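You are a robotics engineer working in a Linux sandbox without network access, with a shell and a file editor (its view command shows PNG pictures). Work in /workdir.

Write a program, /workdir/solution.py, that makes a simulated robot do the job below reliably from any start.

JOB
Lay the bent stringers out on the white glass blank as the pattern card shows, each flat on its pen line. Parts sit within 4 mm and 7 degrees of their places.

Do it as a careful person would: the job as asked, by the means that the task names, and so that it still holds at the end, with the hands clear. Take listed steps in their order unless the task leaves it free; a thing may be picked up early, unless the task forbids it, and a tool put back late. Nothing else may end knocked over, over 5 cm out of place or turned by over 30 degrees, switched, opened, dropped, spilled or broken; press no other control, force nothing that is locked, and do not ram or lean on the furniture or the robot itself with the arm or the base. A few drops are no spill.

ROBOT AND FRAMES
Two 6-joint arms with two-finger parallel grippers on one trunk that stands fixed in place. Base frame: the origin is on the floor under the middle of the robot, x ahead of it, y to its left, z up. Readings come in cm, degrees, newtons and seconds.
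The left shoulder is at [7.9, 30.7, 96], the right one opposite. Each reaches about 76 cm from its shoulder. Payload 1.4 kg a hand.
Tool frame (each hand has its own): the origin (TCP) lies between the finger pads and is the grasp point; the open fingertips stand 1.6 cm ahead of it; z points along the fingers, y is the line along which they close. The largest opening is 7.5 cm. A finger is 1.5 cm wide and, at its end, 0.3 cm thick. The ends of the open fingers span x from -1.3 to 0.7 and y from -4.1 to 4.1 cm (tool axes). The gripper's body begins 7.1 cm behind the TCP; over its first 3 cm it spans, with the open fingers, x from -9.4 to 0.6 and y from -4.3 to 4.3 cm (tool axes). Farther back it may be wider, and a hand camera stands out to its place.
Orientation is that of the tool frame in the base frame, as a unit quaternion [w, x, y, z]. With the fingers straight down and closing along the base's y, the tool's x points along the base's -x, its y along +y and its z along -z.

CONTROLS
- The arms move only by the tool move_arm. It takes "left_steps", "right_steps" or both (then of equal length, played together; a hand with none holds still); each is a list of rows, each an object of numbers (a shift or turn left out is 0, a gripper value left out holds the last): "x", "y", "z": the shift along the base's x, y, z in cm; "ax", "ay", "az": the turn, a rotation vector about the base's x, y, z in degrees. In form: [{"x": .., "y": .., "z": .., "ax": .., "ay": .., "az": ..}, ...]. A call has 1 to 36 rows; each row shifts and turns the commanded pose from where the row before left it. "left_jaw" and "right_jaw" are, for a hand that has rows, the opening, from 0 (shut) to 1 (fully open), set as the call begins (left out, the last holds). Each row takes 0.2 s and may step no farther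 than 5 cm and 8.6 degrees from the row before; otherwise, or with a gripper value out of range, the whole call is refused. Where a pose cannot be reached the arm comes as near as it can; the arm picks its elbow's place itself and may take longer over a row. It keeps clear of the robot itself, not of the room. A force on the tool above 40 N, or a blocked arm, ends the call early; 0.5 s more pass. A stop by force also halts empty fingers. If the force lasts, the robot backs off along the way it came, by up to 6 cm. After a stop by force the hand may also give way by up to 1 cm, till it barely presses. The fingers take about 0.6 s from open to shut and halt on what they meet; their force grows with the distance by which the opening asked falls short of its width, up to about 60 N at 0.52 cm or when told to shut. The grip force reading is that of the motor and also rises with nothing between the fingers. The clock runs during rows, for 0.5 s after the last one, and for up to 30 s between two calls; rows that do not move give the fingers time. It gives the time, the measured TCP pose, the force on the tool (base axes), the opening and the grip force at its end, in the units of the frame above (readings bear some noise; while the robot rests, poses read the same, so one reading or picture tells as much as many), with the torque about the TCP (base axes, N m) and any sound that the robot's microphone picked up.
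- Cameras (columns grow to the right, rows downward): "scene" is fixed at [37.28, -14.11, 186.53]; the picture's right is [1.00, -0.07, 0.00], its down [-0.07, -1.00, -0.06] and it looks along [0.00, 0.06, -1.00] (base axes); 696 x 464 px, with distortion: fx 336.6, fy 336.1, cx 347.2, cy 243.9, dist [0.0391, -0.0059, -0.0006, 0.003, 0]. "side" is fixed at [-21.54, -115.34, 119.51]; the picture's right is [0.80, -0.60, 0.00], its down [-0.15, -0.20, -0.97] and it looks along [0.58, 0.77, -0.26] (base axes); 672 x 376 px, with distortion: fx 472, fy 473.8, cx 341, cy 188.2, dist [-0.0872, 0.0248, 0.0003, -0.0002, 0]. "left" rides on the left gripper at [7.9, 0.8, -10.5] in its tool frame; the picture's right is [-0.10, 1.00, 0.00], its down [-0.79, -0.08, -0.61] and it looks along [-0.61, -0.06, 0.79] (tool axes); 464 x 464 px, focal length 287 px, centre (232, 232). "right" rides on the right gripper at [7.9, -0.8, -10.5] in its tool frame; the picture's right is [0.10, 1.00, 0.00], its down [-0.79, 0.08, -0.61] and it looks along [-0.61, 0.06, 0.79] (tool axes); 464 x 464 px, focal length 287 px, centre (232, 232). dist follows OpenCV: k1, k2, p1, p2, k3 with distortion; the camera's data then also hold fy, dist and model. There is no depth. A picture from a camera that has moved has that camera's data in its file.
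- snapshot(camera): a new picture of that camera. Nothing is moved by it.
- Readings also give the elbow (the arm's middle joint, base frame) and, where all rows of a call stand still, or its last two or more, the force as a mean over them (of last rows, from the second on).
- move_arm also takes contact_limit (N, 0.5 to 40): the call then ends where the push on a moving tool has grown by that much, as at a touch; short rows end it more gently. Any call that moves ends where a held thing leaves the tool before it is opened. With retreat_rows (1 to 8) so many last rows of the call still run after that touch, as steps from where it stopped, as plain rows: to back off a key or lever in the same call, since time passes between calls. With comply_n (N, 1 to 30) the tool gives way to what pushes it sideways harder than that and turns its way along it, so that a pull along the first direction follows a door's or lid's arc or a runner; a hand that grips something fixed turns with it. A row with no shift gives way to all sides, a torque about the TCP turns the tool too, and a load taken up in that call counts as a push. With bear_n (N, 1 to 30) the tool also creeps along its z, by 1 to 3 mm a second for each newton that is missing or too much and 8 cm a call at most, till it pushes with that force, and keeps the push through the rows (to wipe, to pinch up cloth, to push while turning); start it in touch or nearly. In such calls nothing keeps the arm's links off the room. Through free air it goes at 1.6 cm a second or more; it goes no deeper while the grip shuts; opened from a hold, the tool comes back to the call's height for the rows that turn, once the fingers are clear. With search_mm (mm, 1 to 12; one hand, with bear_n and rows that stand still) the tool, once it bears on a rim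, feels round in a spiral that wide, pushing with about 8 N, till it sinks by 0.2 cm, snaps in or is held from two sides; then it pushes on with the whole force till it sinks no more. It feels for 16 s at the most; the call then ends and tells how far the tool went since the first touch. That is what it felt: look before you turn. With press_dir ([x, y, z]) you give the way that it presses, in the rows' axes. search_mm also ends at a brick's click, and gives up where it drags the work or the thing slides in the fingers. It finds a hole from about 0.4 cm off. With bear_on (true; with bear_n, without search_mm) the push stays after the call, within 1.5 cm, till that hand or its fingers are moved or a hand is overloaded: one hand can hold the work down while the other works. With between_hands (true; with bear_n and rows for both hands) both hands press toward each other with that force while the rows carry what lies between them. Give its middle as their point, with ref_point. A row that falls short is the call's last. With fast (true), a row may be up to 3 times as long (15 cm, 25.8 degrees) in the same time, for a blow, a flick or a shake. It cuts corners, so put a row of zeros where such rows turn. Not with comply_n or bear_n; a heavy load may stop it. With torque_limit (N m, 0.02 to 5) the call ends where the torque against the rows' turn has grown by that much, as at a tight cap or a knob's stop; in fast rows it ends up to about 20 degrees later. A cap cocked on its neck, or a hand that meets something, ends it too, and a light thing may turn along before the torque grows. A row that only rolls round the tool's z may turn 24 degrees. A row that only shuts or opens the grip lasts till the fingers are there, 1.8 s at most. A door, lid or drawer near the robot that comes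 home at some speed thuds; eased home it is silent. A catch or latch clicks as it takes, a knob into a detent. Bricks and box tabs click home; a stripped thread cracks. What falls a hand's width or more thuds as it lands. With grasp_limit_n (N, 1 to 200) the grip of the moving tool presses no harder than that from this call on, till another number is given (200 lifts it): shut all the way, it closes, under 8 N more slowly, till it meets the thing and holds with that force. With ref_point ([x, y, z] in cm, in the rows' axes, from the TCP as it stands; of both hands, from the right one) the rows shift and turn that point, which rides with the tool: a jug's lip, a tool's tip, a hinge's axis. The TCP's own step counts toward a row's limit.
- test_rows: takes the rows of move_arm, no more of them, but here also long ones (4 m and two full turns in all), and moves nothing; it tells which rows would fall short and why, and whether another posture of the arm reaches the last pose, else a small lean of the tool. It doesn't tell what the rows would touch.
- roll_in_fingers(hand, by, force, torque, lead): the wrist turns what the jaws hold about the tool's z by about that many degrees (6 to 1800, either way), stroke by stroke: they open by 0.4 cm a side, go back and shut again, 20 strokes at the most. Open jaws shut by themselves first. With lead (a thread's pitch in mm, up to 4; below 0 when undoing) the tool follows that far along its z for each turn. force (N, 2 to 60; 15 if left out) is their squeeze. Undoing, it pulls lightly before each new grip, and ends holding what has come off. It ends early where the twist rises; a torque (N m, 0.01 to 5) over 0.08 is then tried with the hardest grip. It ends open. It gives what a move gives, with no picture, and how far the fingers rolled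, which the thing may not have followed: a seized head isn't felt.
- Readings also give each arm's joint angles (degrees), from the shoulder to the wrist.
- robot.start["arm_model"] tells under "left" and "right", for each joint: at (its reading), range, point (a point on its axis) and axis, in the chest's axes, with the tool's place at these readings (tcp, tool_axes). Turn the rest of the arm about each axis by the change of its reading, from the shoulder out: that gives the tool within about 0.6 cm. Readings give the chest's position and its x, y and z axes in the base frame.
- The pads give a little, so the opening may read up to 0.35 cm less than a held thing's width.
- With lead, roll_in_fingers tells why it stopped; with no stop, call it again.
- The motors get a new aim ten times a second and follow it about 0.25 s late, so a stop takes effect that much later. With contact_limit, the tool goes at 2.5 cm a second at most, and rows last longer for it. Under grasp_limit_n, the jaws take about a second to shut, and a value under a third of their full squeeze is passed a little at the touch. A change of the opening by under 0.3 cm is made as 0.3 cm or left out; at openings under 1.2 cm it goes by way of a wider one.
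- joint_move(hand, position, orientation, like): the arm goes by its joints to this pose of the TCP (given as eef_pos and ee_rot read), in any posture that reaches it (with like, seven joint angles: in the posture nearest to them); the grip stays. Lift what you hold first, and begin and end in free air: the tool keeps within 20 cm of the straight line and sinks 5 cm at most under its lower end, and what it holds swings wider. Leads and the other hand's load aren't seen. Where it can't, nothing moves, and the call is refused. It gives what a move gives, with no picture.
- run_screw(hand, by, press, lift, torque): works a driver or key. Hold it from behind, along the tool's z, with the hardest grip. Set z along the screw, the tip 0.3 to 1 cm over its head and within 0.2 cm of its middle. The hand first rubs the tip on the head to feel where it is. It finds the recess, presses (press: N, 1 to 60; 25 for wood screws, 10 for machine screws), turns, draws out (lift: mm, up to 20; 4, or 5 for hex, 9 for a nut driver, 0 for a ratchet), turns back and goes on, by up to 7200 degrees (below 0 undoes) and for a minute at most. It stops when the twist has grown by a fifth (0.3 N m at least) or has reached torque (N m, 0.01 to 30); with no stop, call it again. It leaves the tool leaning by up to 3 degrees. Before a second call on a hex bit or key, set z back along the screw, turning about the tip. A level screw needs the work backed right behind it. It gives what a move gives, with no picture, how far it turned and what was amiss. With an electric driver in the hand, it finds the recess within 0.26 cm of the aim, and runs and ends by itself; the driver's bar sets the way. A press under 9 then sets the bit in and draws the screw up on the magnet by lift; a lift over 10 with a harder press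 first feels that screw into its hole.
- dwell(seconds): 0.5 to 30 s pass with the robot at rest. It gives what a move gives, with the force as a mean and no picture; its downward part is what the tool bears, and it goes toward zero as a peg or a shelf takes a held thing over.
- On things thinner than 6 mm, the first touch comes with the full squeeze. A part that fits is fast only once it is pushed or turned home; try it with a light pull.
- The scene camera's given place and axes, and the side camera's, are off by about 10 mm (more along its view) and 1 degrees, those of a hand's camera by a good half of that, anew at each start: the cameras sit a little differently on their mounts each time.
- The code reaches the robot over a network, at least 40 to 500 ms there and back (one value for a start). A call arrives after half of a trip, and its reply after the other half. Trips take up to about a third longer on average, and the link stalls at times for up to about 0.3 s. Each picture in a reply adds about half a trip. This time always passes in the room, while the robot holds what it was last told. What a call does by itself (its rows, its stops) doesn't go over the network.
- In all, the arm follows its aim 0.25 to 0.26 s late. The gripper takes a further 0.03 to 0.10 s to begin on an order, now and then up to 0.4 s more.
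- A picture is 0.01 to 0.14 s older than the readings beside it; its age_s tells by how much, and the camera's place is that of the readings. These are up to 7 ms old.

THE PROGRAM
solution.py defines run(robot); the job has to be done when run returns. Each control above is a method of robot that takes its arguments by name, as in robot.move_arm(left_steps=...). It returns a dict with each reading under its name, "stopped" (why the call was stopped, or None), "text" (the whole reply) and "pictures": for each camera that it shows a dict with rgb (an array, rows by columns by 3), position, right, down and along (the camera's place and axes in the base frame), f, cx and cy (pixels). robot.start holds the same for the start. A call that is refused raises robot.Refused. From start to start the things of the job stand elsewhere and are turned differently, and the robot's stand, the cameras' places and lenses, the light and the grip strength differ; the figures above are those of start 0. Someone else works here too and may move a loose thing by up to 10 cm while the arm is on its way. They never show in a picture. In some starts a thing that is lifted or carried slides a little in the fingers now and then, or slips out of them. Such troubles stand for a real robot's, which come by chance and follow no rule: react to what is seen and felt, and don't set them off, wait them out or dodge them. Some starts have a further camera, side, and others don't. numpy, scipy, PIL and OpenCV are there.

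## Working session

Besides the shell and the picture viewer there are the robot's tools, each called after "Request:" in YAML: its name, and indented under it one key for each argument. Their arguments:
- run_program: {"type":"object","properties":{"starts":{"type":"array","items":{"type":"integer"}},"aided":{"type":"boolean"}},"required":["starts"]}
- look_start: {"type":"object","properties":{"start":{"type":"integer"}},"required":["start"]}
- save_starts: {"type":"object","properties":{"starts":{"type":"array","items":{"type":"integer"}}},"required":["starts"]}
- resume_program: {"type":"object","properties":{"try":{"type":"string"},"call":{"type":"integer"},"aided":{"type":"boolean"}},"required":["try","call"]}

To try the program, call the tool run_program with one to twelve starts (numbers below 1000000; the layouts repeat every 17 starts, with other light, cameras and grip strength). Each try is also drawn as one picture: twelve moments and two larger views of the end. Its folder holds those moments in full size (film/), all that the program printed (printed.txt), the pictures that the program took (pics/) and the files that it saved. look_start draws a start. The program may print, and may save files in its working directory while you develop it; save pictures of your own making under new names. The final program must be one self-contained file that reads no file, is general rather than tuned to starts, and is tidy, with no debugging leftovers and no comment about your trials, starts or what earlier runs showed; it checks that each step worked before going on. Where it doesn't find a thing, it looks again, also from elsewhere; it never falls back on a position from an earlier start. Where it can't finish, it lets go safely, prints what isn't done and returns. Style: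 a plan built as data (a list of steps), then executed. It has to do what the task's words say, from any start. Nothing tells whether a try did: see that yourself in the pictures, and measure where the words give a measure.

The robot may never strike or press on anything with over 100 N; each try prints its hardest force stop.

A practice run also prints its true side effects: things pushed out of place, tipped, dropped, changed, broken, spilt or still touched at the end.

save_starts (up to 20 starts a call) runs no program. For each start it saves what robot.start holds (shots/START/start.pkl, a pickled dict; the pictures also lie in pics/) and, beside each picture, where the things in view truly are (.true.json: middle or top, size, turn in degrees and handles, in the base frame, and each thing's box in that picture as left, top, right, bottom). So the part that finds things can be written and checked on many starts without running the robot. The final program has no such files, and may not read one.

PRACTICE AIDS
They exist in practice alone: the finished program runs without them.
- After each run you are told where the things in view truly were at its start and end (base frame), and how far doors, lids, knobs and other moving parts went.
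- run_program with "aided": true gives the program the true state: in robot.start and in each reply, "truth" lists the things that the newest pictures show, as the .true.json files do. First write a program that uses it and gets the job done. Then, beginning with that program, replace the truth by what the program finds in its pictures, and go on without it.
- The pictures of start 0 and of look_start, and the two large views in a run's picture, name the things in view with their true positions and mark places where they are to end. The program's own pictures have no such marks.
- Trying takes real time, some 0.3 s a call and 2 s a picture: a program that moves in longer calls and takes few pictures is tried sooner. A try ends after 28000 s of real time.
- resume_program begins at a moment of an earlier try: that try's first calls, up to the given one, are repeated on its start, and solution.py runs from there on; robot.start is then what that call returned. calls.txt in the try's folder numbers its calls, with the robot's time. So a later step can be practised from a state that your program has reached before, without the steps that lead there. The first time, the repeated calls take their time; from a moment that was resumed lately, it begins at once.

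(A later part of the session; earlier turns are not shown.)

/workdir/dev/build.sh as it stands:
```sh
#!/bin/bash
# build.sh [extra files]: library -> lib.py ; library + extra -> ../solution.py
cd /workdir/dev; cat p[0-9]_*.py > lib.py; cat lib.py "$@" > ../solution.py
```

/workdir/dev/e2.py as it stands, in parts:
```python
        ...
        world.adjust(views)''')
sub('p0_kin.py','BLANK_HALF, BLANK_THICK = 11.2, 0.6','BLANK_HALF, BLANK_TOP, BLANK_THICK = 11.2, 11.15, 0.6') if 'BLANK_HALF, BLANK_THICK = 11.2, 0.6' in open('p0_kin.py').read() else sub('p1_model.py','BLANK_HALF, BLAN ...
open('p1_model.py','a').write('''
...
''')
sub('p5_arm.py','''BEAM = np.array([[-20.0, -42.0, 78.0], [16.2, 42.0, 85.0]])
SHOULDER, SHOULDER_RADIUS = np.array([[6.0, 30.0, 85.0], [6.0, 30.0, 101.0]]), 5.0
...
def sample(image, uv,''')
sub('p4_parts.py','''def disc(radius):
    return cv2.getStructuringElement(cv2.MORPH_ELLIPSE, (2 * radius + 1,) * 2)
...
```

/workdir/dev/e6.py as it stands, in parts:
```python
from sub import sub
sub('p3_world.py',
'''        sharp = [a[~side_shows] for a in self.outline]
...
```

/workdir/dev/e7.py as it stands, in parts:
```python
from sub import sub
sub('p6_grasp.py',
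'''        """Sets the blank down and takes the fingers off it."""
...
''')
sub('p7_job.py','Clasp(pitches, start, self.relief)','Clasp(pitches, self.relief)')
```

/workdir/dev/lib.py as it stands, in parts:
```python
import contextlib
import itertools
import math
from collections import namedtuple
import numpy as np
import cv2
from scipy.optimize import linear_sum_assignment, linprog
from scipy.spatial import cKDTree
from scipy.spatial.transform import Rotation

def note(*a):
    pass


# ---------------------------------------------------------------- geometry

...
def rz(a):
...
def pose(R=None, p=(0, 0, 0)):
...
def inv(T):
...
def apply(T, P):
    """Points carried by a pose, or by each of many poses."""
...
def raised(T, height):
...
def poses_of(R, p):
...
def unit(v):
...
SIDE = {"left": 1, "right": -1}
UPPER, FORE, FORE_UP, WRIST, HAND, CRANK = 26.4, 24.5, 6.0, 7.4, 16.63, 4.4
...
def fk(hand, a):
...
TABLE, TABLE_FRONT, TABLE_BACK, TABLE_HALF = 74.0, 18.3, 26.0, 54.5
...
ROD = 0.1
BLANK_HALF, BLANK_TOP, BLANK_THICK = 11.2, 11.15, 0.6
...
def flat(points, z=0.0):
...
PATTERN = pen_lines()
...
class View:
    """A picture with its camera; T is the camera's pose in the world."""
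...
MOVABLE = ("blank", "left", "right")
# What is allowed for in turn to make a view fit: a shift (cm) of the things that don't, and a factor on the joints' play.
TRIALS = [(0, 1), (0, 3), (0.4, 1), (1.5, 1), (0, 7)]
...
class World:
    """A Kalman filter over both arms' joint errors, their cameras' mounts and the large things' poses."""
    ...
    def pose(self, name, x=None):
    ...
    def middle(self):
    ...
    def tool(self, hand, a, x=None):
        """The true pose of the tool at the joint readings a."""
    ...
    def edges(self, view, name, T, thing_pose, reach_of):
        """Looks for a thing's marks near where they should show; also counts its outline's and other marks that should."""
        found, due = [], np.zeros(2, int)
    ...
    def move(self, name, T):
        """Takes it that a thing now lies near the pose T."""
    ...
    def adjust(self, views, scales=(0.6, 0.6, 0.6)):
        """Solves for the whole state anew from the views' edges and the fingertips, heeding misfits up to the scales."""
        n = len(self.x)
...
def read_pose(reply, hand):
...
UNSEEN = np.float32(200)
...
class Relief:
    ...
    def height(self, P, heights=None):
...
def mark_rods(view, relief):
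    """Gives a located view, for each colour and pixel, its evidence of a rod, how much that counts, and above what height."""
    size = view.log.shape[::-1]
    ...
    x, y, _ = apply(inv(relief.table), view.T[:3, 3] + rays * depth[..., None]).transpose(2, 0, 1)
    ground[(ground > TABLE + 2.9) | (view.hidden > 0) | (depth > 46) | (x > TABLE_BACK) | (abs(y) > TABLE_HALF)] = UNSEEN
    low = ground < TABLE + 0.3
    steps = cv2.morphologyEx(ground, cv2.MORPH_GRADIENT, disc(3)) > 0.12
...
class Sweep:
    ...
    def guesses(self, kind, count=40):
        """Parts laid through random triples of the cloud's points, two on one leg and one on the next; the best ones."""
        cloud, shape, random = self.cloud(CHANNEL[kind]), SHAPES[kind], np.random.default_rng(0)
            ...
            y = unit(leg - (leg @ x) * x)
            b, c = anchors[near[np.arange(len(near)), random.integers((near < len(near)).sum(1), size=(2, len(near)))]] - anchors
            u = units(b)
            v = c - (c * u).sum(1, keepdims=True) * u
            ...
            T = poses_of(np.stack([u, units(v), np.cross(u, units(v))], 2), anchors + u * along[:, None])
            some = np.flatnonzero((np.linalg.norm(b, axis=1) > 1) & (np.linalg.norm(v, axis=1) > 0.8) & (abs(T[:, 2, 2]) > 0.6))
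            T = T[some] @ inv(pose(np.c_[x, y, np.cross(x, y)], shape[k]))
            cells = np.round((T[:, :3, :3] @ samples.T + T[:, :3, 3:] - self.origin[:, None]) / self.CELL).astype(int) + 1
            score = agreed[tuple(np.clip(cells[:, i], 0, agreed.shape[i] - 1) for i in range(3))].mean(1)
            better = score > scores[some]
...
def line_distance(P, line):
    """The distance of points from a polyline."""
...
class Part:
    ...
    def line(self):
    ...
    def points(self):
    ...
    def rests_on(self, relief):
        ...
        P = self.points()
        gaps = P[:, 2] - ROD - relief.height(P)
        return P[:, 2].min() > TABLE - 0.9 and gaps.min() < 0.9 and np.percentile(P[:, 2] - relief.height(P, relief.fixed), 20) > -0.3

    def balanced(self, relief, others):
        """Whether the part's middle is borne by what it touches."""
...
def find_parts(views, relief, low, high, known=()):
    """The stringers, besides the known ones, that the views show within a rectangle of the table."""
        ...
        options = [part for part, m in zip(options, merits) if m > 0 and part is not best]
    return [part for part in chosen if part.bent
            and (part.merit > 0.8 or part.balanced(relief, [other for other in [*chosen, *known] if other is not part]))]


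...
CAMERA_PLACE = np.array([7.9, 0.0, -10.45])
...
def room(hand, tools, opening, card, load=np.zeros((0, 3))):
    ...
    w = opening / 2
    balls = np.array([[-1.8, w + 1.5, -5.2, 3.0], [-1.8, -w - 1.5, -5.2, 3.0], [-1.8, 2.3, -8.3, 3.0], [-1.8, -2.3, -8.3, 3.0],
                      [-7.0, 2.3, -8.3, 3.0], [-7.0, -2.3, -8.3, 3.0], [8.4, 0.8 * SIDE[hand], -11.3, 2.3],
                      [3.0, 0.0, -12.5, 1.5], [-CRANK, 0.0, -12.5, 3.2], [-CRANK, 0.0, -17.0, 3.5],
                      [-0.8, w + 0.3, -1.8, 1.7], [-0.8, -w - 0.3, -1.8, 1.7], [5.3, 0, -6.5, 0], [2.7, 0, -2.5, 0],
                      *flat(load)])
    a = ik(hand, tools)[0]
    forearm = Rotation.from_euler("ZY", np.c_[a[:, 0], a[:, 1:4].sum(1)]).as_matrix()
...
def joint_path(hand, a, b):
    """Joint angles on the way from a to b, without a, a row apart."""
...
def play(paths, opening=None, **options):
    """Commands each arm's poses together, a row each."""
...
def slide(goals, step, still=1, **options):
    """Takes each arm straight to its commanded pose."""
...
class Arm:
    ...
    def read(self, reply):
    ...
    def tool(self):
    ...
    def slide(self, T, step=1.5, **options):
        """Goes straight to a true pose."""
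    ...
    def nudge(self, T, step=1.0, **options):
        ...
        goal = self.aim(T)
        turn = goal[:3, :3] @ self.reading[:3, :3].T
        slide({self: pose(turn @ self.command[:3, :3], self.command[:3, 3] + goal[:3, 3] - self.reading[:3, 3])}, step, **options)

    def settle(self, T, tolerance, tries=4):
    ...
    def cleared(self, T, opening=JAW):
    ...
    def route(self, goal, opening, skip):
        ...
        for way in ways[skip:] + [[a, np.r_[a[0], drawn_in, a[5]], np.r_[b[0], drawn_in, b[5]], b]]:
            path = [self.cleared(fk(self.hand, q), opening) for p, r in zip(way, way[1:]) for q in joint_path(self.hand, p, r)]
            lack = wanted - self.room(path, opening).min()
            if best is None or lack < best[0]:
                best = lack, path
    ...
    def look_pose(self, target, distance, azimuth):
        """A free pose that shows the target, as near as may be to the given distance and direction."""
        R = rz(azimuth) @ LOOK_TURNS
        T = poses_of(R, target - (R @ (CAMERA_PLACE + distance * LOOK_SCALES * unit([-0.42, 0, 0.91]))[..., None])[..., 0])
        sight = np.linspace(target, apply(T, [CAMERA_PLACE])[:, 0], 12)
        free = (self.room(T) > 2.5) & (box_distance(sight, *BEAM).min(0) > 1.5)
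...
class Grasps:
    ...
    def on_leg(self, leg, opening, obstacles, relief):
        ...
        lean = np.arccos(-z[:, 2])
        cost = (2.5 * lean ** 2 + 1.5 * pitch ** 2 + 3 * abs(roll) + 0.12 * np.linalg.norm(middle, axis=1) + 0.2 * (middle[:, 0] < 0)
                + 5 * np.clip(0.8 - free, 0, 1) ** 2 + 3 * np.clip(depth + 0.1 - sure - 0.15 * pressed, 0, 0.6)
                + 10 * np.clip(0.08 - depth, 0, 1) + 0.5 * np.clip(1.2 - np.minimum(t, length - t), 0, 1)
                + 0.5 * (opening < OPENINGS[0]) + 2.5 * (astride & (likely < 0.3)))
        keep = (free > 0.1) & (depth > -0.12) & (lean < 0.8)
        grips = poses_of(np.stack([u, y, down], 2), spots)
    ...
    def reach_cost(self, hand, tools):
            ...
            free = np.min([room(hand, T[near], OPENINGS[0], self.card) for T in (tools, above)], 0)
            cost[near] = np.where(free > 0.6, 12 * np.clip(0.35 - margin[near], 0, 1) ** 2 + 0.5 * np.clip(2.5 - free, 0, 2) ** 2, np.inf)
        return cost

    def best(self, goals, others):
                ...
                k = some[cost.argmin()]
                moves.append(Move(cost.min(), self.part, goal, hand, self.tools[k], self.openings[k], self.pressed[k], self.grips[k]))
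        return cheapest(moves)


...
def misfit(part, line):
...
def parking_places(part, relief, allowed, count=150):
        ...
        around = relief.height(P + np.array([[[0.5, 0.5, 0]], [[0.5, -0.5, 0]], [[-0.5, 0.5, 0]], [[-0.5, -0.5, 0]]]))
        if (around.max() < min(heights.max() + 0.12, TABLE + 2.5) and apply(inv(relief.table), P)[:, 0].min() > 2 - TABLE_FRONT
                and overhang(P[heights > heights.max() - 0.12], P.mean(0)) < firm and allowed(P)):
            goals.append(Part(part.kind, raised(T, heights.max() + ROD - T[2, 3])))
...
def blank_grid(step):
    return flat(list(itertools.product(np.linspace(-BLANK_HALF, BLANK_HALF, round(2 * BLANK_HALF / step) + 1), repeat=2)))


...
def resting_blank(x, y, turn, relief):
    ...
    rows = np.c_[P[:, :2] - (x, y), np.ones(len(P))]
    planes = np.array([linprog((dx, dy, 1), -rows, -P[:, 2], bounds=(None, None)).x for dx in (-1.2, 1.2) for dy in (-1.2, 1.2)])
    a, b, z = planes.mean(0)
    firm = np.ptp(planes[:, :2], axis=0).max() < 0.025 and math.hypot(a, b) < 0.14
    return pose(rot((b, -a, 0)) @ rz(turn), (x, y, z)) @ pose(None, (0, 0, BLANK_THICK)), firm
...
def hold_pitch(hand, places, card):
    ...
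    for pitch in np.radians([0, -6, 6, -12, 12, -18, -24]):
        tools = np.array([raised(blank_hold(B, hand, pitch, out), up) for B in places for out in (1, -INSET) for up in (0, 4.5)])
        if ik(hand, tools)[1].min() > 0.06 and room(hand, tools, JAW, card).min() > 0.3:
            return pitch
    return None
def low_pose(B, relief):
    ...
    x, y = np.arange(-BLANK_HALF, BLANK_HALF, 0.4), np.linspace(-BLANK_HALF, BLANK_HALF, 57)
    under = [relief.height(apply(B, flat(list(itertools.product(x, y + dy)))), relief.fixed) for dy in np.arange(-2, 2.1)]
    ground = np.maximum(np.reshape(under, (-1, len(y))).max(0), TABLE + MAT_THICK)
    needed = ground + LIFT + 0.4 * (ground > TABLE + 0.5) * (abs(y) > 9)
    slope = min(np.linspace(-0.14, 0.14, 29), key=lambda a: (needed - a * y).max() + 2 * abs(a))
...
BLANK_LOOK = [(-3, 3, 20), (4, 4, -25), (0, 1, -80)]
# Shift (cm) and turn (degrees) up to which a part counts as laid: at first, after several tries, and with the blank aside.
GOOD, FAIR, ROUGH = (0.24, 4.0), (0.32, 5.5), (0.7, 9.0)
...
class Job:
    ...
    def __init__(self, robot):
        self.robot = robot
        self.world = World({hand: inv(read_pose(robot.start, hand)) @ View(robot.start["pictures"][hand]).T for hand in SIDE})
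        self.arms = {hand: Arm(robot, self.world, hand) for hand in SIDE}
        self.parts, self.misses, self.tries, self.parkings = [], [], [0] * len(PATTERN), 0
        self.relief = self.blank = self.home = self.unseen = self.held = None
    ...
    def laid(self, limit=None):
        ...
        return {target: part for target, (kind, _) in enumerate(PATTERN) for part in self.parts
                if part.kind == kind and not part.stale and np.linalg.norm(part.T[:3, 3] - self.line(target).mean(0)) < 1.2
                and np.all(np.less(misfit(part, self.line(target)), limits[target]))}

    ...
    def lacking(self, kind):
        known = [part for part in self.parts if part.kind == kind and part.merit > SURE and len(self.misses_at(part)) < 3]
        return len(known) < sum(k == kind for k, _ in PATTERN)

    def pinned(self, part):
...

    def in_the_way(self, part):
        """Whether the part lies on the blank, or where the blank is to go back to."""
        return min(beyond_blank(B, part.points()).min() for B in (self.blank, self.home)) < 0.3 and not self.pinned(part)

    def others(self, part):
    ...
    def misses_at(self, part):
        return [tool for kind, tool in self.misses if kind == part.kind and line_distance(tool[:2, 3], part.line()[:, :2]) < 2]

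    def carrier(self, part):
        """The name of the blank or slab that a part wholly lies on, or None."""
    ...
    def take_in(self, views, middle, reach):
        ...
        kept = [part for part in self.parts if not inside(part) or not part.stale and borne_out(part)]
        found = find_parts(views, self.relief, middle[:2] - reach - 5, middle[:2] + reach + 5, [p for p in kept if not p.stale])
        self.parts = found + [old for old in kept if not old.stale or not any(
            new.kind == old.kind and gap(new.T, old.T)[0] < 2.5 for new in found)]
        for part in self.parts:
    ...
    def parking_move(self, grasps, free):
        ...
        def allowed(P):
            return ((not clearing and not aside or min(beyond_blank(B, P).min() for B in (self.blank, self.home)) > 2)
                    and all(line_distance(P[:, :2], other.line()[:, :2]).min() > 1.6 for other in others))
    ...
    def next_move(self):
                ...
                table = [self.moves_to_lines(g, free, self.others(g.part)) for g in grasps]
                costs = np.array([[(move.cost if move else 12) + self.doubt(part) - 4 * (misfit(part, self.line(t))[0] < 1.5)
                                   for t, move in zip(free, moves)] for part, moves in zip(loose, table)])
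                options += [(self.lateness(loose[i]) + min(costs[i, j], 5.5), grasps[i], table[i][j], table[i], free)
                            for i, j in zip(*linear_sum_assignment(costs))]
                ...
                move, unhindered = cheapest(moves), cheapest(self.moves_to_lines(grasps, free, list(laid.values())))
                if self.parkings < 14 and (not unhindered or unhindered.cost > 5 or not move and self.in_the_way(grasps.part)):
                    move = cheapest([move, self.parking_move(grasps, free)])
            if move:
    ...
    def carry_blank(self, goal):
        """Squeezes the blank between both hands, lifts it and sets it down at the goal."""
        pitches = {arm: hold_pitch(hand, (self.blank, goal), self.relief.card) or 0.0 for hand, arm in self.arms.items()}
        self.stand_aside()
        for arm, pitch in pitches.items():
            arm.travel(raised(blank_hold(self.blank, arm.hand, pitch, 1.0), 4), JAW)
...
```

```bash
cd /workdir/dev && cat > /tmp/e.py <<'EOF'
import sys; sys.path.insert(0,'/workdir/dev')
from sub import sub
sub('p0_kin.py','import contextlib\n','''"""Lays the bent stringers on the pen lines of the glass blank.

The hand cameras survey the table. The edges of the blank, slabs, mat and card tell where each picture was truly
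taken from, and so how far the soft arms are off their readings. The stringers are found in 3D from several views.
Each is pinched across a leg, carried over its line, aimed by the camera, let go and measured. If the blank lies on
stringers, both hands set it aside and put it back afterwards. Lengths are in cm, and angles in radians unless told.
"""
import contextlib
''','from collections import namedtuple\nimport numpy as np\nimport cv2\n','from collections import namedtuple\n\nimport cv2\nimport numpy as np\n',
'import Rotation\n\ndef note','import Rotation\n\n\ndef note')
sub('p3_world.py',
"# What is allowed for in turn to make a view fit: a shift (cm) of the things that don't, and a factor on the joints' play.",
"# What is allowed for in turn to make a view fit: a shift of the things that don't, and a factor on the joints' play.",
"Looks for a thing's marks near where they should show; also counts its outline's and other marks that should.",
"Looks for a thing's marks near where they should show; also counts the outline's and others that should.",
"Solves for the whole state anew from the views' edges and the fingertips, heeding misfits up to the scales.",
"Solves for the whole state from the views' edges and the fingertips, heeding misfits up to the scales.")
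sub('p4_parts.py',
"Gives a located view, for each colour and pixel, its evidence of a rod, how much that counts, and above what height.",
"Gives a located view, by colour and pixel, its evidence of a rod, how much that counts, and above what height.",
"    ground[(ground > TABLE + 2.9) | (view.hidden > 0) | (depth > 46) | (x > TABLE_BACK) | (abs(y) > TABLE_HALF)] = UNSEEN\n",
"    off_table = (x > TABLE_BACK) | (abs(y) > TABLE_HALF)\n    ground[(ground > TABLE + 2.9) | (view.hidden > 0) | (depth > 46) | off_table] = UNSEEN\n",
"Parts laid through random triples of the cloud's points, two on one leg and one on the next; the best ones.",
"The best of parts laid through random triples of the cloud's points, two on one leg and one on the next.",
"            b, c = anchors[near[np.arange(len(near)), random.integers((near < len(near)).sum(1), size=(2, len(near)))]] - anchors\n",
"            drawn = random.integers((near < len(near)).sum(1), size=(2, len(near)))\n            b, c = anchors[near[np.arange(len(near)), drawn]] - anchors\n",
"            some = np.flatnonzero((np.linalg.norm(b, axis=1) > 1) & (np.linalg.norm(v, axis=1) > 0.8) & (abs(T[:, 2, 2]) > 0.6))\n",
"            spaced = (np.linalg.norm(b, axis=1) > 1) & (np.linalg.norm(v, axis=1) > 0.8)\n            some = np.flatnonzero(spaced & (abs(T[:, 2, 2]) > 0.6))\n",
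"            cells = np.round((T[:, :3, :3] @ samples.T + T[:, :3, 3:] - self.origin[:, None]) / self.CELL).astype(int) + 1\n",
"            places = T[:, :3, :3] @ samples.T + T[:, :3, 3:] - self.origin[:, None]\n            cells = np.round(places / self.CELL).astype(int) + 1\n",
"""        gaps = P[:, 2] - ROD - relief.height(P)
        return P[:, 2].min() > TABLE - 0.9 and gaps.min() < 0.9 and np.percentile(P[:, 2] - relief.height(P, relief.fixed), 20) > -0.3
""",
"""        afloat = (P[:, 2] - ROD - relief.height(P)).min() >= 0.9
        sunk = P[:, 2].min() <= TABLE - 0.9 or np.percentile(P[:, 2] - relief.height(P, relief.fixed), 20) <= -0.3
        return not afloat and not sunk
""",
"""    return [part for part in chosen if part.bent
            and (part.merit > 0.8 or part.balanced(relief, [other for other in [*chosen, *known] if other is not part]))]
""",
"""    return [part for part in chosen if part.bent
            and (part.merit > 0.8 or part.balanced(relief, [p for p in [*chosen, *known] if p is not part]))]
""")
sub('p5_arm.py',
"""    balls = np.array([[-1.8, w + 1.5, -5.2, 3.0], [-1.8, -w - 1.5, -5.2, 3.0], [-1.8, 2.3, -8.3, 3.0], [-1.8, -2.3, -8.3, 3.0],
                      [-7.0, 2.3, -8.3, 3.0], [-7.0, -2.3, -8.3, 3.0], [8.4, 0.8 * SIDE[hand], -11.3, 2.3],
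                      [3.0, 0.0, -12.5, 1.5], [-CRANK, 0.0, -12.5, 3.2], [-CRANK, 0.0, -17.0, 3.5],
                      [-0.8, w + 0.3, -1.8, 1.7], [-0.8, -w - 0.3, -1.8, 1.7], [5.3, 0, -6.5, 0], [2.7, 0, -2.5, 0],
                      *flat(load)])
""",
"""    balls = np.array([[-1.8, w + 1.5, -5.2, 3.0], [-1.8, -w - 1.5, -5.2, 3.0], [-1.8, 2.3, -8.3, 3.0],
                      [-1.8, -2.3, -8.3, 3.0], [-7.0, 2.3, -8.3, 3.0], [-7.0, -2.3, -8.3, 3.0],
                      [8.4, 0.8 * SIDE[hand], -11.3, 2.3], [3.0, 0.0, -12.5, 1.5], [-CRANK, 0.0, -12.5, 3.2],
                      [-CRANK, 0.0, -17.0, 3.5], [-0.8, w + 0.3, -1.8, 1.7], [-0.8, -w - 0.3, -1.8, 1.7],
                      [5.3, 0, -6.5, 0], [2.7, 0, -2.5, 0], *flat(load)])
""",
"""        turn = goal[:3, :3] @ self.reading[:3, :3].T
        slide({self: pose(turn @ self.command[:3, :3], self.command[:3, 3] + goal[:3, 3] - self.reading[:3, 3])}, step, **options)
""",
"""        turn, shift = goal[:3, :3] @ self.reading[:3, :3].T, goal[:3, 3] - self.reading[:3, 3]
        slide({self: pose(turn @ self.command[:3, :3], self.command[:3, 3] + shift)}, step, **options)
""",
"""            path = [self.cleared(fk(self.hand, q), opening) for p, r in zip(way, way[1:]) for q in joint_path(self.hand, p, r)]
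""",
"""            path = [self.cleared(fk(self.hand, q), opening)
                    for p, r in zip(way, way[1:]) for q in joint_path(self.hand, p, r)]
""",
"""        R = rz(azimuth) @ LOOK_TURNS
        T = poses_of(R, target - (R @ (CAMERA_PLACE + distance * LOOK_SCALES * unit([-0.42, 0, 0.91]))[..., None])[..., 0])
""",
"""        R, in_tool = rz(azimuth) @ LOOK_TURNS, CAMERA_PLACE + distance * LOOK_SCALES * unit([-0.42, 0, 0.91])
        T = poses_of(R, target - (R @ in_tool[..., None])[..., 0])
""")
sub('p6_grasp.py',
"""        cost = (2.5 * lean ** 2 + 1.5 * pitch ** 2 + 3 * abs(roll) + 0.12 * np.linalg.norm(middle, axis=1) + 0.2 * (middle[:, 0] < 0)
                + 5 * np.clip(0.8 - free, 0, 1) ** 2 + 3 * np.clip(depth + 0.1 - sure - 0.15 * pressed, 0, 0.6)
                + 10 * np.clip(0.08 - depth, 0, 1) + 0.5 * np.clip(1.2 - np.minimum(t, length - t), 0, 1)
                + 0.5 * (opening < OPENINGS[0]) + 2.5 * (astride & (likely < 0.3)))
""",
"""        awkward = 2.5 * lean ** 2 + 1.5 * pitch ** 2 + 3 * abs(roll)
        off_middle = (0.12 * np.linalg.norm(middle, axis=1) + 0.2 * (middle[:, 0] < 0)
                      + 0.5 * np.clip(1.2 - np.minimum(t, length - t), 0, 1))
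        cramped = (5 * np.clip(0.8 - free, 0, 1) ** 2 + 3 * np.clip(depth + 0.1 - sure - 0.15 * pressed, 0, 0.6)
                   + 0.5 * (opening < OPENINGS[0]))
        shallow = 10 * np.clip(0.08 - depth, 0, 1) + 2.5 * (astride & (likely < 0.3))
        cost = awkward + off_middle + cramped + shallow
""",
"""            cost[near] = np.where(free > 0.6, 12 * np.clip(0.35 - margin[near], 0, 1) ** 2 + 0.5 * np.clip(2.5 - free, 0, 2) ** 2, np.inf)
""",
"""            tight = 12 * np.clip(0.35 - margin[near], 0, 1) ** 2 + 0.5 * np.clip(2.5 - free, 0, 2) ** 2
            cost[near] = np.where(free > 0.6, tight, np.inf)
""",
"""                moves.append(Move(cost.min(), self.part, goal, hand, self.tools[k], self.openings[k], self.pressed[k], self.grips[k]))
""",
"""                moves.append(Move(cost.min(), self.part, goal, hand,
                                  self.tools[k], self.openings[k], self.pressed[k], self.grips[k]))
""",
"""        if (around.max() < min(heights.max() + 0.12, TABLE + 2.5) and apply(inv(relief.table), P)[:, 0].min() > 2 - TABLE_FRONT
""",
"""        on_table = apply(inv(relief.table), P)[:, 0].min() > 2 - TABLE_FRONT
        if (on_table and around.max() < min(heights.max() + 0.12, TABLE + 2.5)
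""",
"""    return flat(list(itertools.product(np.linspace(-BLANK_HALF, BLANK_HALF, round(2 * BLANK_HALF / step) + 1), repeat=2)))
""",
"""    ticks = np.linspace(-BLANK_HALF, BLANK_HALF, round(2 * BLANK_HALF / step) + 1)
    return flat(list(itertools.product(ticks, ticks)))
""",
"""    planes = np.array([linprog((dx, dy, 1), -rows, -P[:, 2], bounds=(None, None)).x for dx in (-1.2, 1.2) for dy in (-1.2, 1.2)])
""",
"""    planes = np.array([linprog((dx, dy, 1), -rows, -P[:, 2], bounds=(None, None)).x
                       for dx in (-1.2, 1.2) for dy in (-1.2, 1.2)])
""",
"""        tools = np.array([raised(blank_hold(B, hand, pitch, out), up) for B in places for out in (1, -INSET) for up in (0, 4.5)])
""",
"""        tools = np.array([raised(blank_hold(B, hand, pitch, out), up)
                          for B in places for out in (1, -INSET) for up in (0, 4.5)])
""",
"""    under = [relief.height(apply(B, flat(list(itertools.product(x, y + dy)))), relief.fixed) for dy in np.arange(-2, 2.1)]
""",
"""    under = [relief.height(apply(B, flat(list(itertools.product(x, y + dy)))), relief.fixed)
             for dy in np.arange(-2, 2.1)]
""")
sub('p7_job.py',
"# Shift (cm) and turn (degrees) up to which a part counts as laid: at first, after several tries, and with the blank aside.",
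"# Shift and turn (degrees) up to which a part counts as laid: at first, when laid often, and with the blank aside.",
"""        self.world = World({hand: inv(read_pose(robot.start, hand)) @ View(robot.start["pictures"][hand]).T for hand in SIDE})
""",
"""        self.world = World({hand: inv(read_pose(robot.start, hand)) @ View(robot.start["pictures"][hand]).T
                            for hand in SIDE})
""",
"""                if part.kind == kind and not part.stale and np.linalg.norm(part.T[:3, 3] - self.line(target).mean(0)) < 1.2
""",
"""                if part.kind == kind and not part.stale and math.dist(part.T[:3, 3], self.line(target).mean(0)) < 1.2
""",
"""        known = [part for part in self.parts if part.kind == kind and part.merit > SURE and len(self.misses_at(part)) < 3]
        return len(known) < sum(k == kind for k, _ in PATTERN)
""",
"""        known = sum(part.kind == kind and part.merit > SURE and len(self.misses_at(part)) < 3 for part in self.parts)
        return known < sum(k == kind for k, _ in PATTERN)
""",
"""        return min(beyond_blank(B, part.points()).min() for B in (self.blank, self.home)) < 0.3 and not self.pinned(part)
""",
"""        return self.off_blank(part.points()) < 0.3 and not self.pinned(part)
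""",
"""    def in_the_way(self, part):
""",
"""    def off_blank(self, P):
        return min(beyond_blank(B, P).min() for B in (self.blank, self.home))

    def in_the_way(self, part):
""",
"min(beyond_blank(B, P).min() for B in (self.blank, self.home)) > 2)","self.off_blank(P) > 2)",
"""        return [tool for kind, tool in self.misses if kind == part.kind and line_distance(tool[:2, 3], part.line()[:, :2]) < 2]
""",
"""        return [tool for kind, tool in self.misses
                if kind == part.kind and line_distance(tool[:2, 3], part.line()[:, :2]) < 2]
""",
"""        found = find_parts(views, self.relief, middle[:2] - reach - 5, middle[:2] + reach + 5, [p for p in kept if not p.stale])
""",
"""        found = find_parts(views, self.relief, middle[:2] - reach - 5, middle[:2] + reach + 5,
                           [part for part in kept if not part.stale])
""",
"""                costs = np.array([[(move.cost if move else 12) + self.doubt(part) - 4 * (misfit(part, self.line(t))[0] < 1.5)
""",
"""                costs = np.array([[(move.cost if move else 12) + self.doubt(part)
                                   - 4 * (misfit(part, self.line(t))[0] < 1.5)
""",
"""                if self.parkings < 14 and (not unhindered or unhindered.cost > 5 or not move and self.in_the_way(grasps.part)):
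""",
"""                awkward = not unhindered or unhindered.cost > 5
                if self.parkings < 14 and (awkward or not move and self.in_the_way(grasps.part)):
""",
"""        pitches = {arm: hold_pitch(hand, (self.blank, goal), self.relief.card) or 0.0 for hand, arm in self.arms.items()}
""",
"""        pitches = {arm: hold_pitch(hand, (self.blank, goal), self.relief.card) or 0.0
                   for hand, arm in self.arms.items()}
""")
EOF
python3 /tmp/e.py && awk 'length>120 {print FILENAME":"FNR":"$0}' p[0-9]_*.py
cat > final.sh <<'EOF'
#!/bin/bash
# final.sh: the library without its log hooks -> ../solution.py
cd /workdir/dev; cat p[0-9]_*.py > lib.py
python3 - <<'PY'
import re
s=open('lib.py').read()
s=s.replace('def note(*a):\n    pass\n\n\n','')
s=re.sub(r'^ +note\(.*\)\n','',s,flags=re.M)
assert 'note(' not in s
compile(s,'solution.py','exec')
open('../solution.py','w').write(s)
PY
EOF
chmod +x final.sh; ./final.sh; wc ../solution.py; head -24 ../solution.py; export OMP_NUM_THREADS=1 OPENBLAS_NUM_THREADS=1; ./build.sh dbg.py; cat t17.py | head -30
```

```text
  2267  14054 110212 ../solution.py
"""Lays the bent stringers on the pen lines of the glass blank.

The hand cameras survey the table. The edges of the blank, slabs, mat and card tell where each picture was truly
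taken from, and so how far the soft arms are off their readings. The stringers are found in 3D from several views.
Each is pinched across a leg, carried over its line, aimed by the camera, let go and measured. If the blank lies on
stringers, both hands set it aside and put it back afterwards. Lengths are in cm, and angles in radians unless told.
"""
import contextlib
import itertools
import math
from collections import namedtuple

import cv2
import numpy as np
from scipy.optimize import linear_sum_assignment, linprog
from scipy.spatial import cKDTree
from scipy.spatial.transform import Rotation


# ---------------------------------------------------------------- geometry


def rot(v):
    return cv2.Rodrigues(np.asarray(v, float))[0]
from devlib import *
from multiprocessing import Pool
def job(run):
    cv2.setNumThreads(1)
    W,V,L=world_of(run); R=Relief(W)
    for v in V: mark_rods(v,R)
    m=W.middle(); t=time.time(); parts=find_parts(V,R,m-(22,54),m+(27,54)); stubs=[]; t=time.time()-t
    pickle.dump((parts,stubs),open('/tmp/p_'+run.split('/')[-1]+'.pkl','wb'))
    T=truths(L); b=[x for x in T if 'blank' in x['name']][0]; off=W.pose('blank')[:3,3]-b['centre']-(0,0,.3)
    T=[x for x in T if x['name'] in NAMES]; s=f"{run[8:]} t={t:.0f} n={len(parts)}/{len(T)}"
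    used=set(); dz=[]
    for x in T:
        c=[(np.linalg.norm((bbox_centre(p)-x['centre']-off)[:2]),i) for i,p in enumerate(parts) if p.kind==NAMES[x['name']] and i not in used]
        if c and min(c)[0]<1.8: used.add(min(c)[1]); dz.append(bbox_centre(parts[min(c)[1]])[2]-x['centre'][2])
        else: s+=f"\n   MISS {NAMES[x['name']]} {x['centre']} tilt {x['tilt']}"
    s+=f"  dz {np.min(dz):.2f}..{np.max(dz):.2f} min merit {np.sort([p.merit for i,p in enumerate(parts) if i in used])[:3]}"
    for i,p in enumerate(parts):
        if i not in used: s+=f"\n   EXTRA {p.kind} {bbox_centre(p)} {p.merit:.2f}"
    s+='  unsure '+' '.join(f"{p.kind}{bbox_centre(p).round(0)}{p.merit:.1f}" for p in stubs[:6])+f' ({len(stubs)})'
    return s
if __name__=='__main__':
    R=[r for r in runs_all() if len(sys.argv)<2 or r.split('start')[1] in sys.argv[1:]]
    with Pool(2) as p:
        for s in p.imap(job,R): print(s,flush=True)
```

Request:
run_program:
  starts: [51,52,53,54,55,56,57,58]
  aided: false

```text
start 51: the program ran to its end; ended at 959 s after 544 calls; force stops 1, the hardest at 40 N; side effects: none; picture: runs/028_start51/film.png
truly, at the start (base frame, cm): white glass blank middle [46.6, -11.2, 74.5], turned 168.0 degrees; long corner stringer middle [40.3, 14.1, 75.8], turned 152.0 degrees; long corner stringer middle [36.9, 15.8, 75.3], turned 2.0 degrees; long corner stringer middle [65.5, 16.4, 74.1], turned -91.0 degrees; long corner stringer middle [54.9, 21.6, 75.8], turned -40.0 degrees; hook stringer middle [41.8, 8.9, 75.8], turned -85.0 degrees; hook stringer middle [49.7, 9.5, 75.8], turned -85.0 degrees; short corner stringer middle [53.4, -39.0, 75.9], turned 149.0 degrees; short corner stringer middle [50.1, -46.2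, 75.1], turned -160.0 degrees; short corner stringer middle [52.3, -46.4, 75.6], turned -117.0 degrees; short corner stringer middle [56.8, -40.2, 75.8], turned -62.0 degrees; square loop stringer middle [53.8, -22.9, 74.9], turned 54.0 degrees; square loop stringer middle [49.1, -37.6, 75.8], turned 134.0 degrees; zigzag stringer middle [49.4, -50.0, 75.8], turned -107.0 degrees; zigzag stringer middle [53.9, -51.4, 75.8], turned -107.0 degrees; matchbox middle [43.0, 55.0, 74.9], turned -20.0 degrees
truly, at the end (base frame, cm): white glass blank middle [46.6, -11.2, 74.5], turned 168.0 degrees; long corner stringer middle [41.2, -2.9, 74.9], turned 77.0 degrees; long corner stringer middle [52.0, -19.6, 74.9], turned -102.0 degrees; long corner stringer middle [38.2, -16.8, 74.9], turned 168.0 degrees; long corner stringer middle [54.7, -5.9, 74.9], turned -12.0 degrees; hook stringer middle [45.7, -12.1, 74.9], turned -102.0 degrees; hook stringer middle [47.6, -10.7, 74.9], turned 77.0 degrees; short corner stringer middle [36.9, -17.5, 74.9], turned 168.0 degrees; short corner stringer middle [56.5, -4.9, 74.9], turned -12.0 degrees; short corner stringer middle [40.3, -1.5, 74.9], turned 79.0 degrees; short corner stringer middle [52.8, -20.9, 74.9], turned -102.0 degrees; square loop stringer middle [48.4, -3.3, 74.9], turned 78.0 degrees; square loop stringer middle [45.0, -19.1, 74.9], turned -102.0 degrees; zigzag stringer middle [39.7, -9.9, 74.9], turned 168.0 degrees; zigzag stringer middle [53.8, -12.7, 74.9], turned -13.0 degrees; yellow pane middle [34.0, 67.5, 80.2], turned -180.0 degrees
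Trouble: the arm stopped: stopped in row 1 (right hand): the force on the tool passed its limit at 40 N (the readings are from after the stop); the commanded pose is now the measured one

start 52: the program ran to its end; ended at 1138 s after 637 calls; force stops 0; side effects: none; picture: runs/028_start52/film.png
truly, at the start (base frame, cm): white glass blank middle [45.6, -1.1, 74.6], turned 5.0 degrees; long corner stringer middle [53.3, 31.8, 75.4], turned 53.0 degrees; long corner stringer middle [57.1, 12.6, 74.3], turned -3.0 degrees; long corner stringer middle [51.5, 26.0, 75.6], turned 28.0 degrees; long corner stringer middle [56.0, 36.4, 75.8], turned -36.0 degrees; hook stringer middle [43.8, 22.8, 75.8], turned -81.0 degrees; hook stringer middle [51.7, 24.0, 75.8], turned -81.0 degrees; short corner stringer middle [50.1, -43.3, 74.1], turned -171.0 degrees; short corner stringer middle [53.7, -22.9, 75.8], turned -55.0 degrees; square loop stringer middle [59.4, -5.1, 74.6], turned 48.0 degrees; square loop stringer middle [49.6, -19.8, 75.8], turned 86.0 degrees; zigzag stringer middle [47.5, -33.6, 75.8], turned -100.0 degrees; zigzag stringer middle [52.3, -34.4, 75.8], turned -100.0 degrees; ribbed cooling slab middle [44.9, -28.1, 74.8], turned -100.0 degrees; matchbox middle [43.0, 70.0, 74.9], turned -20.0 degrees; ribbed cooling slab middle [48.5, 30.5, 74.8], turned -81.0 degrees
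truly, at the end (base frame, cm): white glass blank middle [45.6, -0.6, 74.5], turned 6.0 degrees; long corner stringer middle [51.7, 7.3, 74.9], turned 7.0 degrees; long corner stringer middle [53.3, -6.7, 74.9], turned -84.0 degrees; long corner stringer middle [37.8, 5.5, 74.9], turned 96.0 degrees; long corner stringer middle [39.5, -8.2, 74.9], turned -173.0 degrees; hook stringer middle [46.4, 0.5, 74.9], turned 96.0 degrees; hook stringer middle [44.9, -1.6, 74.9], turned -83.0 degrees; short corner stringer middle [38.4, -9.6, 74.9], turned -173.0 degrees; short corner stringer middle [52.8, 8.5, 74.9], turned 7.0 degrees; short corner stringer middle [36.7, 6.6, 74.9], turned 97.0 degrees; short corner stringer middle [54.7, -7.8, 74.9], turned -84.0 degrees; square loop stringer middle [44.8, 7.4, 74.9], turned 96.0 degrees; square loop stringer middle [46.5, -8.7, 74.9], turned -83.0 degrees; zigzag stringer middle [38.4, -1.3, 74.9], turned -174.0 degrees; zigzag stringer middle [52.9, 0.2, 74.9], turned 7.0 degrees; short candle middle [15.5, -74.0, 77.9], turned -90.0 degrees

start 53: the program ran to its end; ended at 1317 s after 648 calls; force stops 0; side effects: none; picture: runs/028_start53/film.png
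truly, at the start (base frame, cm): white glass blank middle [49.2, 0.0, 74.6], turned -5.0 degrees; long corner stringer middle [56.7, 32.3, 75.8], turned 177.0 degrees; long corner stringer middle [53.4, 39.4, 75.0], turned 134.0 degrees; long corner stringer middle [59.0, 30.5, 75.8], turned -52.0 degrees; hook stringer middle [43.6, 20.6, 75.8], turned -97.0 degrees; hook stringer middle [51.6, 19.7, 75.8], turned -97.0 degrees; short corner stringer middle [35.6, -24.1, 75.1], turned 6.0 degrees; short corner stringer middle [41.4, -32.2, 75.4], turned -92.0 degrees; short corner stringer middle [54.5, -27.3, 75.8], turned -55.0 degrees; square loop stringer middle [53.4, -15.1, 74.3], turned -157.0 degrees; square loop stringer middle [57.4, -14.8, 74.4], turned -176.0 degrees; zigzag stringer middle [48.4, -38.0, 75.8], turned -100.0 degrees; zigzag stringer middle [53.1, -38.8, 75.8], turned -100.0 degrees; ribbed cooling slab middle [45.8, -32.5, 74.8], turned -100.0 degrees; matchbox middle [43.0, 65.0, 74.9], turned -20.0 degrees; yellow pane middle [34.0, 77.5, 80.2], turned -180.0 degrees
truly, at the end (base frame, cm): white glass blank middle [49.0, 0.4, 74.5], turned -5.0 degrees; long corner stringer middle [55.4, -7.1, 74.9], turned -95.0 degrees; long corner stringer middle [41.3, -5.9, 74.9], turned 174.0 degrees; long corner stringer middle [42.8, 8.0, 74.9], turned 84.0 degrees; long corner stringer middle [56.5, 6.9, 74.9], turned -5.0 degrees; hook stringer middle [49.8, 1.2, 74.9], turned 86.0 degrees; hook stringer middle [48.0, -0.5, 74.9], turned -95.0 degrees; short corner stringer middle [57.9, 7.9, 74.9], turned -4.0 degrees; short corner stringer middle [56.5, -8.2, 74.9], turned -95.0 degrees; short corner stringer middle [40.1, -7.0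, 74.9], turned 175.0 degrees; short corner stringer middle [41.4, 9.1, 74.9], turned 84.0 degrees; square loop stringer middle [49.6, 8.5, 74.9], turned 85.0 degrees; square loop stringer middle [48.4, -7.6, 74.9], turned -95.0 degrees; zigzag stringer middle [41.9, 1.1, 74.9], turned 175.0 degrees; zigzag stringer middle [56.3, 0.0, 74.9], turned -4.0 degrees; ribbed cooling slab middle [45.9, -32.3, 74.8], turned -100.0 degrees

start 54: the program ran to its end; ended at 917 s after 485 calls; force stops 0; side effects: none; picture: runs/028_start54/film.png
truly, at the start (base frame, cm): white glass blank middle [43.5, -12.5, 74.5], turned -90.0 degrees; long corner stringer middle [48.4, 15.4, 74.8], turned 38.0 degrees; long corner stringer middle [40.9, 13.2, 76.0], turned 99.0 degrees; long corner stringer middle [45.1, -15.6, 74.9], turned -150.0 degrees; long corner stringer middle [49.5, 20.0, 75.8], turned -49.0 degrees; hook stringer middle [34.6, 9.4, 75.8], turned -94.0 degrees; hook stringer middle [42.6, 8.8, 75.8], turned -94.0 degrees; short corner stringer middle [33.6, -6.6, 74.9], turned 113.0 degrees; short corner stringer middle [49.9, -10.9, 75.0], turned -71.0 degrees; short corner stringer middle [37.3, -15.7, 74.9], turned 76.0 degrees; short corner stringer middle [49.6, -32.9, 75.8], turned -41.0 degrees; square loop stringer middle [49.6, -12.0, 74.9], turned 136.0 degrees; square loop stringer middle [40.6, -18.7, 74.9], turned -168.0 degrees; zigzag stringer middle [46.3, -44.8, 75.8], turned -86.0 degrees; zigzag stringer middle [51.0, -44.4, 75.8], turned -86.0 degrees; ribbed cooling slab middle [42.4, -40.0, 74.8], turned -86.0 degrees
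truly, at the end (base frame, cm): white glass blank middle [43.5, -12.5, 74.5], turned -90.0 degrees; long corner stringer middle [50.4, -5.4, 74.9], turned -1.0 degrees; long corner stringer middle [36.6, -5.4, 74.9], turned 90.0 degrees; long corner stringer middle [50.5, -19.4, 74.9], turned -90.0 degrees; long corner stringer middle [36.5, -19.4, 74.9], turned 180.0 degrees; hook stringer middle [42.5, -11.7, 74.9], turned -180.0 degrees; hook stringer middle [44.5, -13.4, 74.9], turned 0.0 degrees; short corner stringer middle [35.3, -4.4, 74.9], turned 90.0 degrees; short corner stringer middle [51.7, -4.3, 74.9], turned 0.0 degrees; short corner stringer middle [35.2, -20.5, 74.9], turned 180.0 degrees; short corner stringer middle [51.8, -20.8, 74.9], turned -88.0 degrees; square loop stringer middle [51.7, -12.6, 74.9], turned 0.0 degrees; square loop stringer middle [35.5, -12.5, 74.9], turned 180.0 degrees; zigzag stringer middle [43.5, -19.7, 74.9], turned -90.0 degrees; zigzag stringer middle [43.6, -5.4, 74.9], turned 90.0 degrees; yellow pane middle [29.0, 67.5, 80.2], turned -180.0 degrees

start 55: the program ran to its end; ended at 811 s after 484 calls; force stops 0; side effects: none; picture: runs/028_start55/film.png
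truly, at the start (base frame, cm): white glass blank middle [37.9, -0.6, 74.5], turned -93.0 degrees; long corner stringer middle [39.1, 13.1, 75.6], turned -44.0 degrees; long corner stringer middle [32.7, 23.9, 76.0], turned -92.0 degrees; long corner stringer middle [25.2, 5.5, 74.9], turned -120.0 degrees; long corner stringer middle [46.7, 32.2, 75.8], turned -48.0 degrees; hook stringer middle [32.1, 21.3, 75.8], turned -93.0 degrees; hook stringer middle [40.1, 20.9, 75.8], turned -93.0 degrees; short corner stringer middle [48.3, -30.4, 74.1], turned 125.0 degrees; short corner stringer middle [30.5, -3.4, 74.9], turned 180.0 degrees; short corner stringer middle [45.4, 6.2, 74.9], turned -126.0 degrees; short corner stringer middle [41.1, -28.3, 75.8], turned -33.0 degrees; square loop stringer middle [47.8, -13.4, 74.6], turned -123.0 degrees; square loop stringer middle [34.5, -1.0, 74.9], turned 87.0 degrees; zigzag stringer middle [39.5, -40.5, 75.8], turned -78.0 degrees; zigzag stringer middle [44.2, -39.5, 75.8], turned -78.0 degrees; ribbed cooling slab middle [38.2, 27.9, 74.8], turned -93.0 degrees
truly, at the end (base frame, cm): white glass blank middle [37.9, -0.6, 74.5], turned -93.0 degrees; long corner stringer middle [31.0, 6.7, 74.9], turned 88.0 degrees; long corner stringer middle [30.5, -7.3, 74.9], turned 178.0 degrees; long corner stringer middle [45.2, 6.1, 74.9], turned -2.0 degrees; long corner stringer middle [44.6, -7.9, 74.9], turned -92.0 degrees; hook stringer middle [37.0, 0.1, 74.9], turned 177.0 degrees; hook stringer middle [38.8, -1.4, 74.9], turned -3.0 degrees; short corner stringer middle [29.3, -8.3, 74.9], turned 178.0 degrees; short corner stringer middle [45.7, -9.3, 74.9], turned -93.0 degrees; short corner stringer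 middle [46.6, 7.3, 74.9], turned -3.0 degrees; short corner stringer middle [30.1, 8.1, 74.9], turned 87.0 degrees; square loop stringer middle [29.7, -0.3, 74.9], turned 177.0 degrees; square loop stringer middle [46.1, -1.0, 74.9], turned -3.0 degrees; zigzag stringer middle [38.1, 6.6, 74.9], turned 87.0 degrees; zigzag stringer middle [37.6, -7.7, 74.9], turned -93.0 degrees; ribbed cooling slab middle [35.0, -36.3, 74.8], turned -78.0 degrees

start 56: the program ran to its end; ended at 917 s after 551 calls; force stops 0; side effects: none; picture: runs/028_start56/film.png
truly, at the start (base frame, cm): white glass blank middle [43.5, -2.5, 74.5], turned -90.0 degrees; long corner stringer middle [32.1, 21.0, 76.2], turned -6.0 degrees; long corner stringer middle [41.5, 10.8, 75.0], turned 170.0 degrees; long corner stringer middle [39.6, 5.8, 74.6], turned 172.0 degrees; long corner stringer middle [49.4, 28.5, 75.8], turned -57.0 degrees; hook stringer middle [33.1, 20.2, 75.8], turned -102.0 degrees; hook stringer middle [40.9, 18.5, 75.8], turned -102.0 degrees; short corner stringer middle [29.6, -11.1, 74.2], turned -75.0 degrees; short corner stringer middle [35.6, -7.6, 75.0], turned -31.0 degrees; short corner stringer middle [49.8, -26.7, 75.8], turned 9.0 degrees; short corner stringer middle [49.2, -26.2, 75.8], turned -38.0 degrees; square loop stringer middle [49.7, -8.2, 74.9], turned -156.0 degrees; square loop stringer middle [35.8, -11.5, 74.9], turned 6.0 degrees; zigzag stringer middle [46.4, -38.3, 75.8], turned -83.0 degrees; zigzag stringer middle [51.2, -37.7, 75.8], turned -83.0 degrees; ribbed cooling slab middle [42.4, -33.7, 74.8], turned -83.0 degrees
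truly, at the end (base frame, cm): white glass blank middle [43.5, -2.5, 74.5], turned -90.0 degrees; long corner stringer middle [50.4, -9.4, 74.9], turned -90.0 degrees; long corner stringer middle [36.4, 4.5, 74.9], turned 90.0 degrees; long corner stringer middle [50.5, 4.5, 74.9], turned -1.0 degrees; long corner stringer middle [36.6, -9.5, 74.9], turned -180.0 degrees; hook stringer middle [44.3, -3.3, 74.9], turned 0.0 degrees; hook stringer middle [42.4, -1.7, 74.9], turned 180.0 degrees; short corner stringer middle [35.4, -10.7, 74.9], turned 180.0 degrees; short corner stringer middle [35.4, 5.7, 74.9], turned 90.0 degrees; short corner stringer middle [51.7, -10.9, 74.9], turned -89.0 degrees; short corner stringer middle [51.8, 5.6, 74.9], turned 0.0 degrees; square loop stringer middle [35.3, -2.5, 74.9], turned 180.0 degrees; square loop stringer middle [51.7, -2.6, 74.9], turned 0.0 degrees; zigzag stringer middle [43.5, 4.5, 74.9], turned 89.0 degrees; zigzag stringer middle [43.5, -9.8, 74.9], turned -90.0 degrees; ribbed cooling slab middle [42.4, -33.7, 74.8], turned -83.0 degrees
Trouble: the fingers do not hold the black stringer; they are 0.00 cm apart
Trouble: the fingers do not hold the red stringer; they are 0.59 cm apart
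Trouble: the fingers do not hold the red stringer; they are 0.00 cm apart

start 57: the program ran to its end; ended at 865 s after 481 calls; force stops 1, the hardest at 40 N; side effects: none; picture: runs/028_start57/film.png
truly, at the start (base frame, cm): white glass blank middle [48.5, -2.5, 74.5], turned -90.0 degrees; long corner stringer middle [58.9, 36.3, 75.3], turned -95.0 degrees; long corner stringer middle [34.2, 36.6, 74.1], turned -110.0 degrees; long corner stringer middle [55.8, 33.0, 75.7], turned 142.0 degrees; long corner stringer middle [54.8, 30.7, 75.8], turned -49.0 degrees; hook stringer middle [39.9, 20.2, 75.8], turned -94.0 degrees; hook stringer middle [47.8, 19.6, 75.8], turned -94.0 degrees; short corner stringer middle [45.1, -29.8, 75.7], turned -88.0 degrees; short corner stringer middle [61.3, -37.7, 74.1], turned -3.0 degrees; short corner stringer middle [33.1, -20.3, 74.1], turned -118.0 degrees; short corner stringer middle [56.4, -24.8, 75.8], turned -48.0 degrees; square loop stringer middle [61.9, -35.4, 74.1], turned 71.0 degrees; square loop stringer middle [60.3, 1.3, 74.7], turned 19.0 degrees; zigzag stringer middle [51.6, -36.1, 75.8], turned -93.0 degrees; zigzag stringer middle [56.4, -36.4, 75.8], turned -93.0 degrees; ribbed cooling slab middle [46.2, 26.6, 74.8], turned -94.0 degrees
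truly, at the end (base frame, cm): white glass blank middle [48.5, -2.5, 74.5], turned -90.0 degrees; long corner stringer middle [41.7, -9.6, 74.9], turned 180.0 degrees; long corner stringer middle [55.6, 4.4, 74.9], turned 0.0 degrees; long corner stringer middle [41.6, 4.5, 74.9], turned 90.0 degrees; long corner stringer middle [55.4, -9.5, 74.9], turned -90.0 degrees; hook stringer middle [49.3, -3.5, 74.9], turned -1.0 degrees; hook stringer middle [47.8, -1.6, 74.9], turned -179.0 degrees; short corner stringer middle [56.8, -10.7, 74.9], turned -89.0 degrees; short corner stringer middle [56.6, 5.6, 74.9], turned -1.0 degrees; short corner stringer middle [40.5, -10.6, 74.9], turned -180.0 degrees; short corner stringer middle [40.3, 5.5, 74.9], turned 91.0 degrees; square loop stringer middle [40.4, -2.5, 74.9], turned -180.0 degrees; square loop stringer middle [56.4, -2.5, 74.9], turned 0.0 degrees; zigzag stringer middle [48.4, 4.7, 74.9], turned 90.0 degrees; zigzag stringer middle [48.6, -9.6, 74.9], turned -90.0 degrees; matchbox middle [43.0, 65.0, 74.9], turned -20.0 degrees
Trouble: the arm stopped: stopped in row 2 (right hand): the force on the tool passed its limit at 40 N (the readings are from after the stop); the commanded pose is now the measured one

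start 58: the program ran to its end; ended at 849 s after 509 calls; force stops 0; side effects: none; picture: runs/028_start58/film.png
truly, at the start (base frame, cm): white glass blank middle [43.5, -7.5, 74.5], turned -90.0 degrees; long corner stringer middle [52.4, 32.0, 75.2], turned -62.0 degrees; long corner stringer middle [38.5, 31.3, 75.4], turned 49.0 degrees; long corner stringer middle [51.3, 10.0, 74.7], turned 178.0 degrees; long corner stringer middle [52.7, 27.8, 75.8], turned -55.0 degrees; hook stringer middle [36.8, 18.8, 75.8], turned -100.0 degrees; hook stringer middle [44.6, 17.4, 75.8], turned -100.0 degrees; short corner stringer middle [48.4, -26.2, 75.7], turned -175.0 degrees; short corner stringer middle [29.7, -11.1, 74.5], turned 77.0 degrees; short corner stringer middle [33.1, -17.7, 74.9], turned 145.0 degrees; short corner stringer middle [49.9, -27.5, 75.8], turned -41.0 degrees; square loop stringer middle [46.5, -25.0, 75.7], turned -177.0 degrees; square loop stringer middle [34.4, -18.2, 75.0], turned 146.0 degrees; zigzag stringer middle [46.6, -39.4, 75.8], turned -86.0 degrees; zigzag stringer middle [51.4, -39.0, 75.8], turned -86.0 degrees; ribbed cooling slab middle [42.7, -34.7, 74.8], turned -86.0 degrees
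truly, at the end (base frame, cm): white glass blank middle [43.6, -7.5, 74.5], turned -90.0 degrees; long corner stringer middle [36.6, -14.7, 74.9], turned 180.0 degrees; long corner stringer middle [50.6, -14.4, 74.9], turned -90.0 degrees; long corner stringer middle [36.5, -0.7, 74.9], turned 90.0 degrees; long corner stringer middle [50.7, -0.4, 74.9], turned 0.0 degrees; hook stringer middle [42.6, -6.8, 74.9], turned 180.0 degrees; hook stringer middle [44.4, -8.3, 74.9], turned 0.0 degrees; short corner stringer middle [51.8, 0.6, 74.9], turned 0.0 degrees; short corner stringer middle [35.5, 0.6, 74.9], turned 90.0 degrees; short corner stringer middle [35.4, -15.7, 74.9], turned -179.0 degrees; short corner stringer middle [51.7, -15.6, 74.9], turned -89.0 degrees; square loop stringer middle [35.4, -7.6, 74.9], turned -180.0 degrees; square loop stringer middle [51.8, -7.5, 74.9], turned 0.0 degrees; zigzag stringer middle [43.6, -0.3, 74.9], turned 90.0 degrees; zigzag stringer middle [43.7, -14.7, 74.9], turned -90.0 degrees; ribbed cooling slab middle [42.7, -34.7, 74.8], turned -86.0 degrees
Trouble: the fingers do not hold the green stringer; they are 0.00 cm apart
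Trouble: the fingers do not hold the black stringer; they are 0.00 cm apart
```

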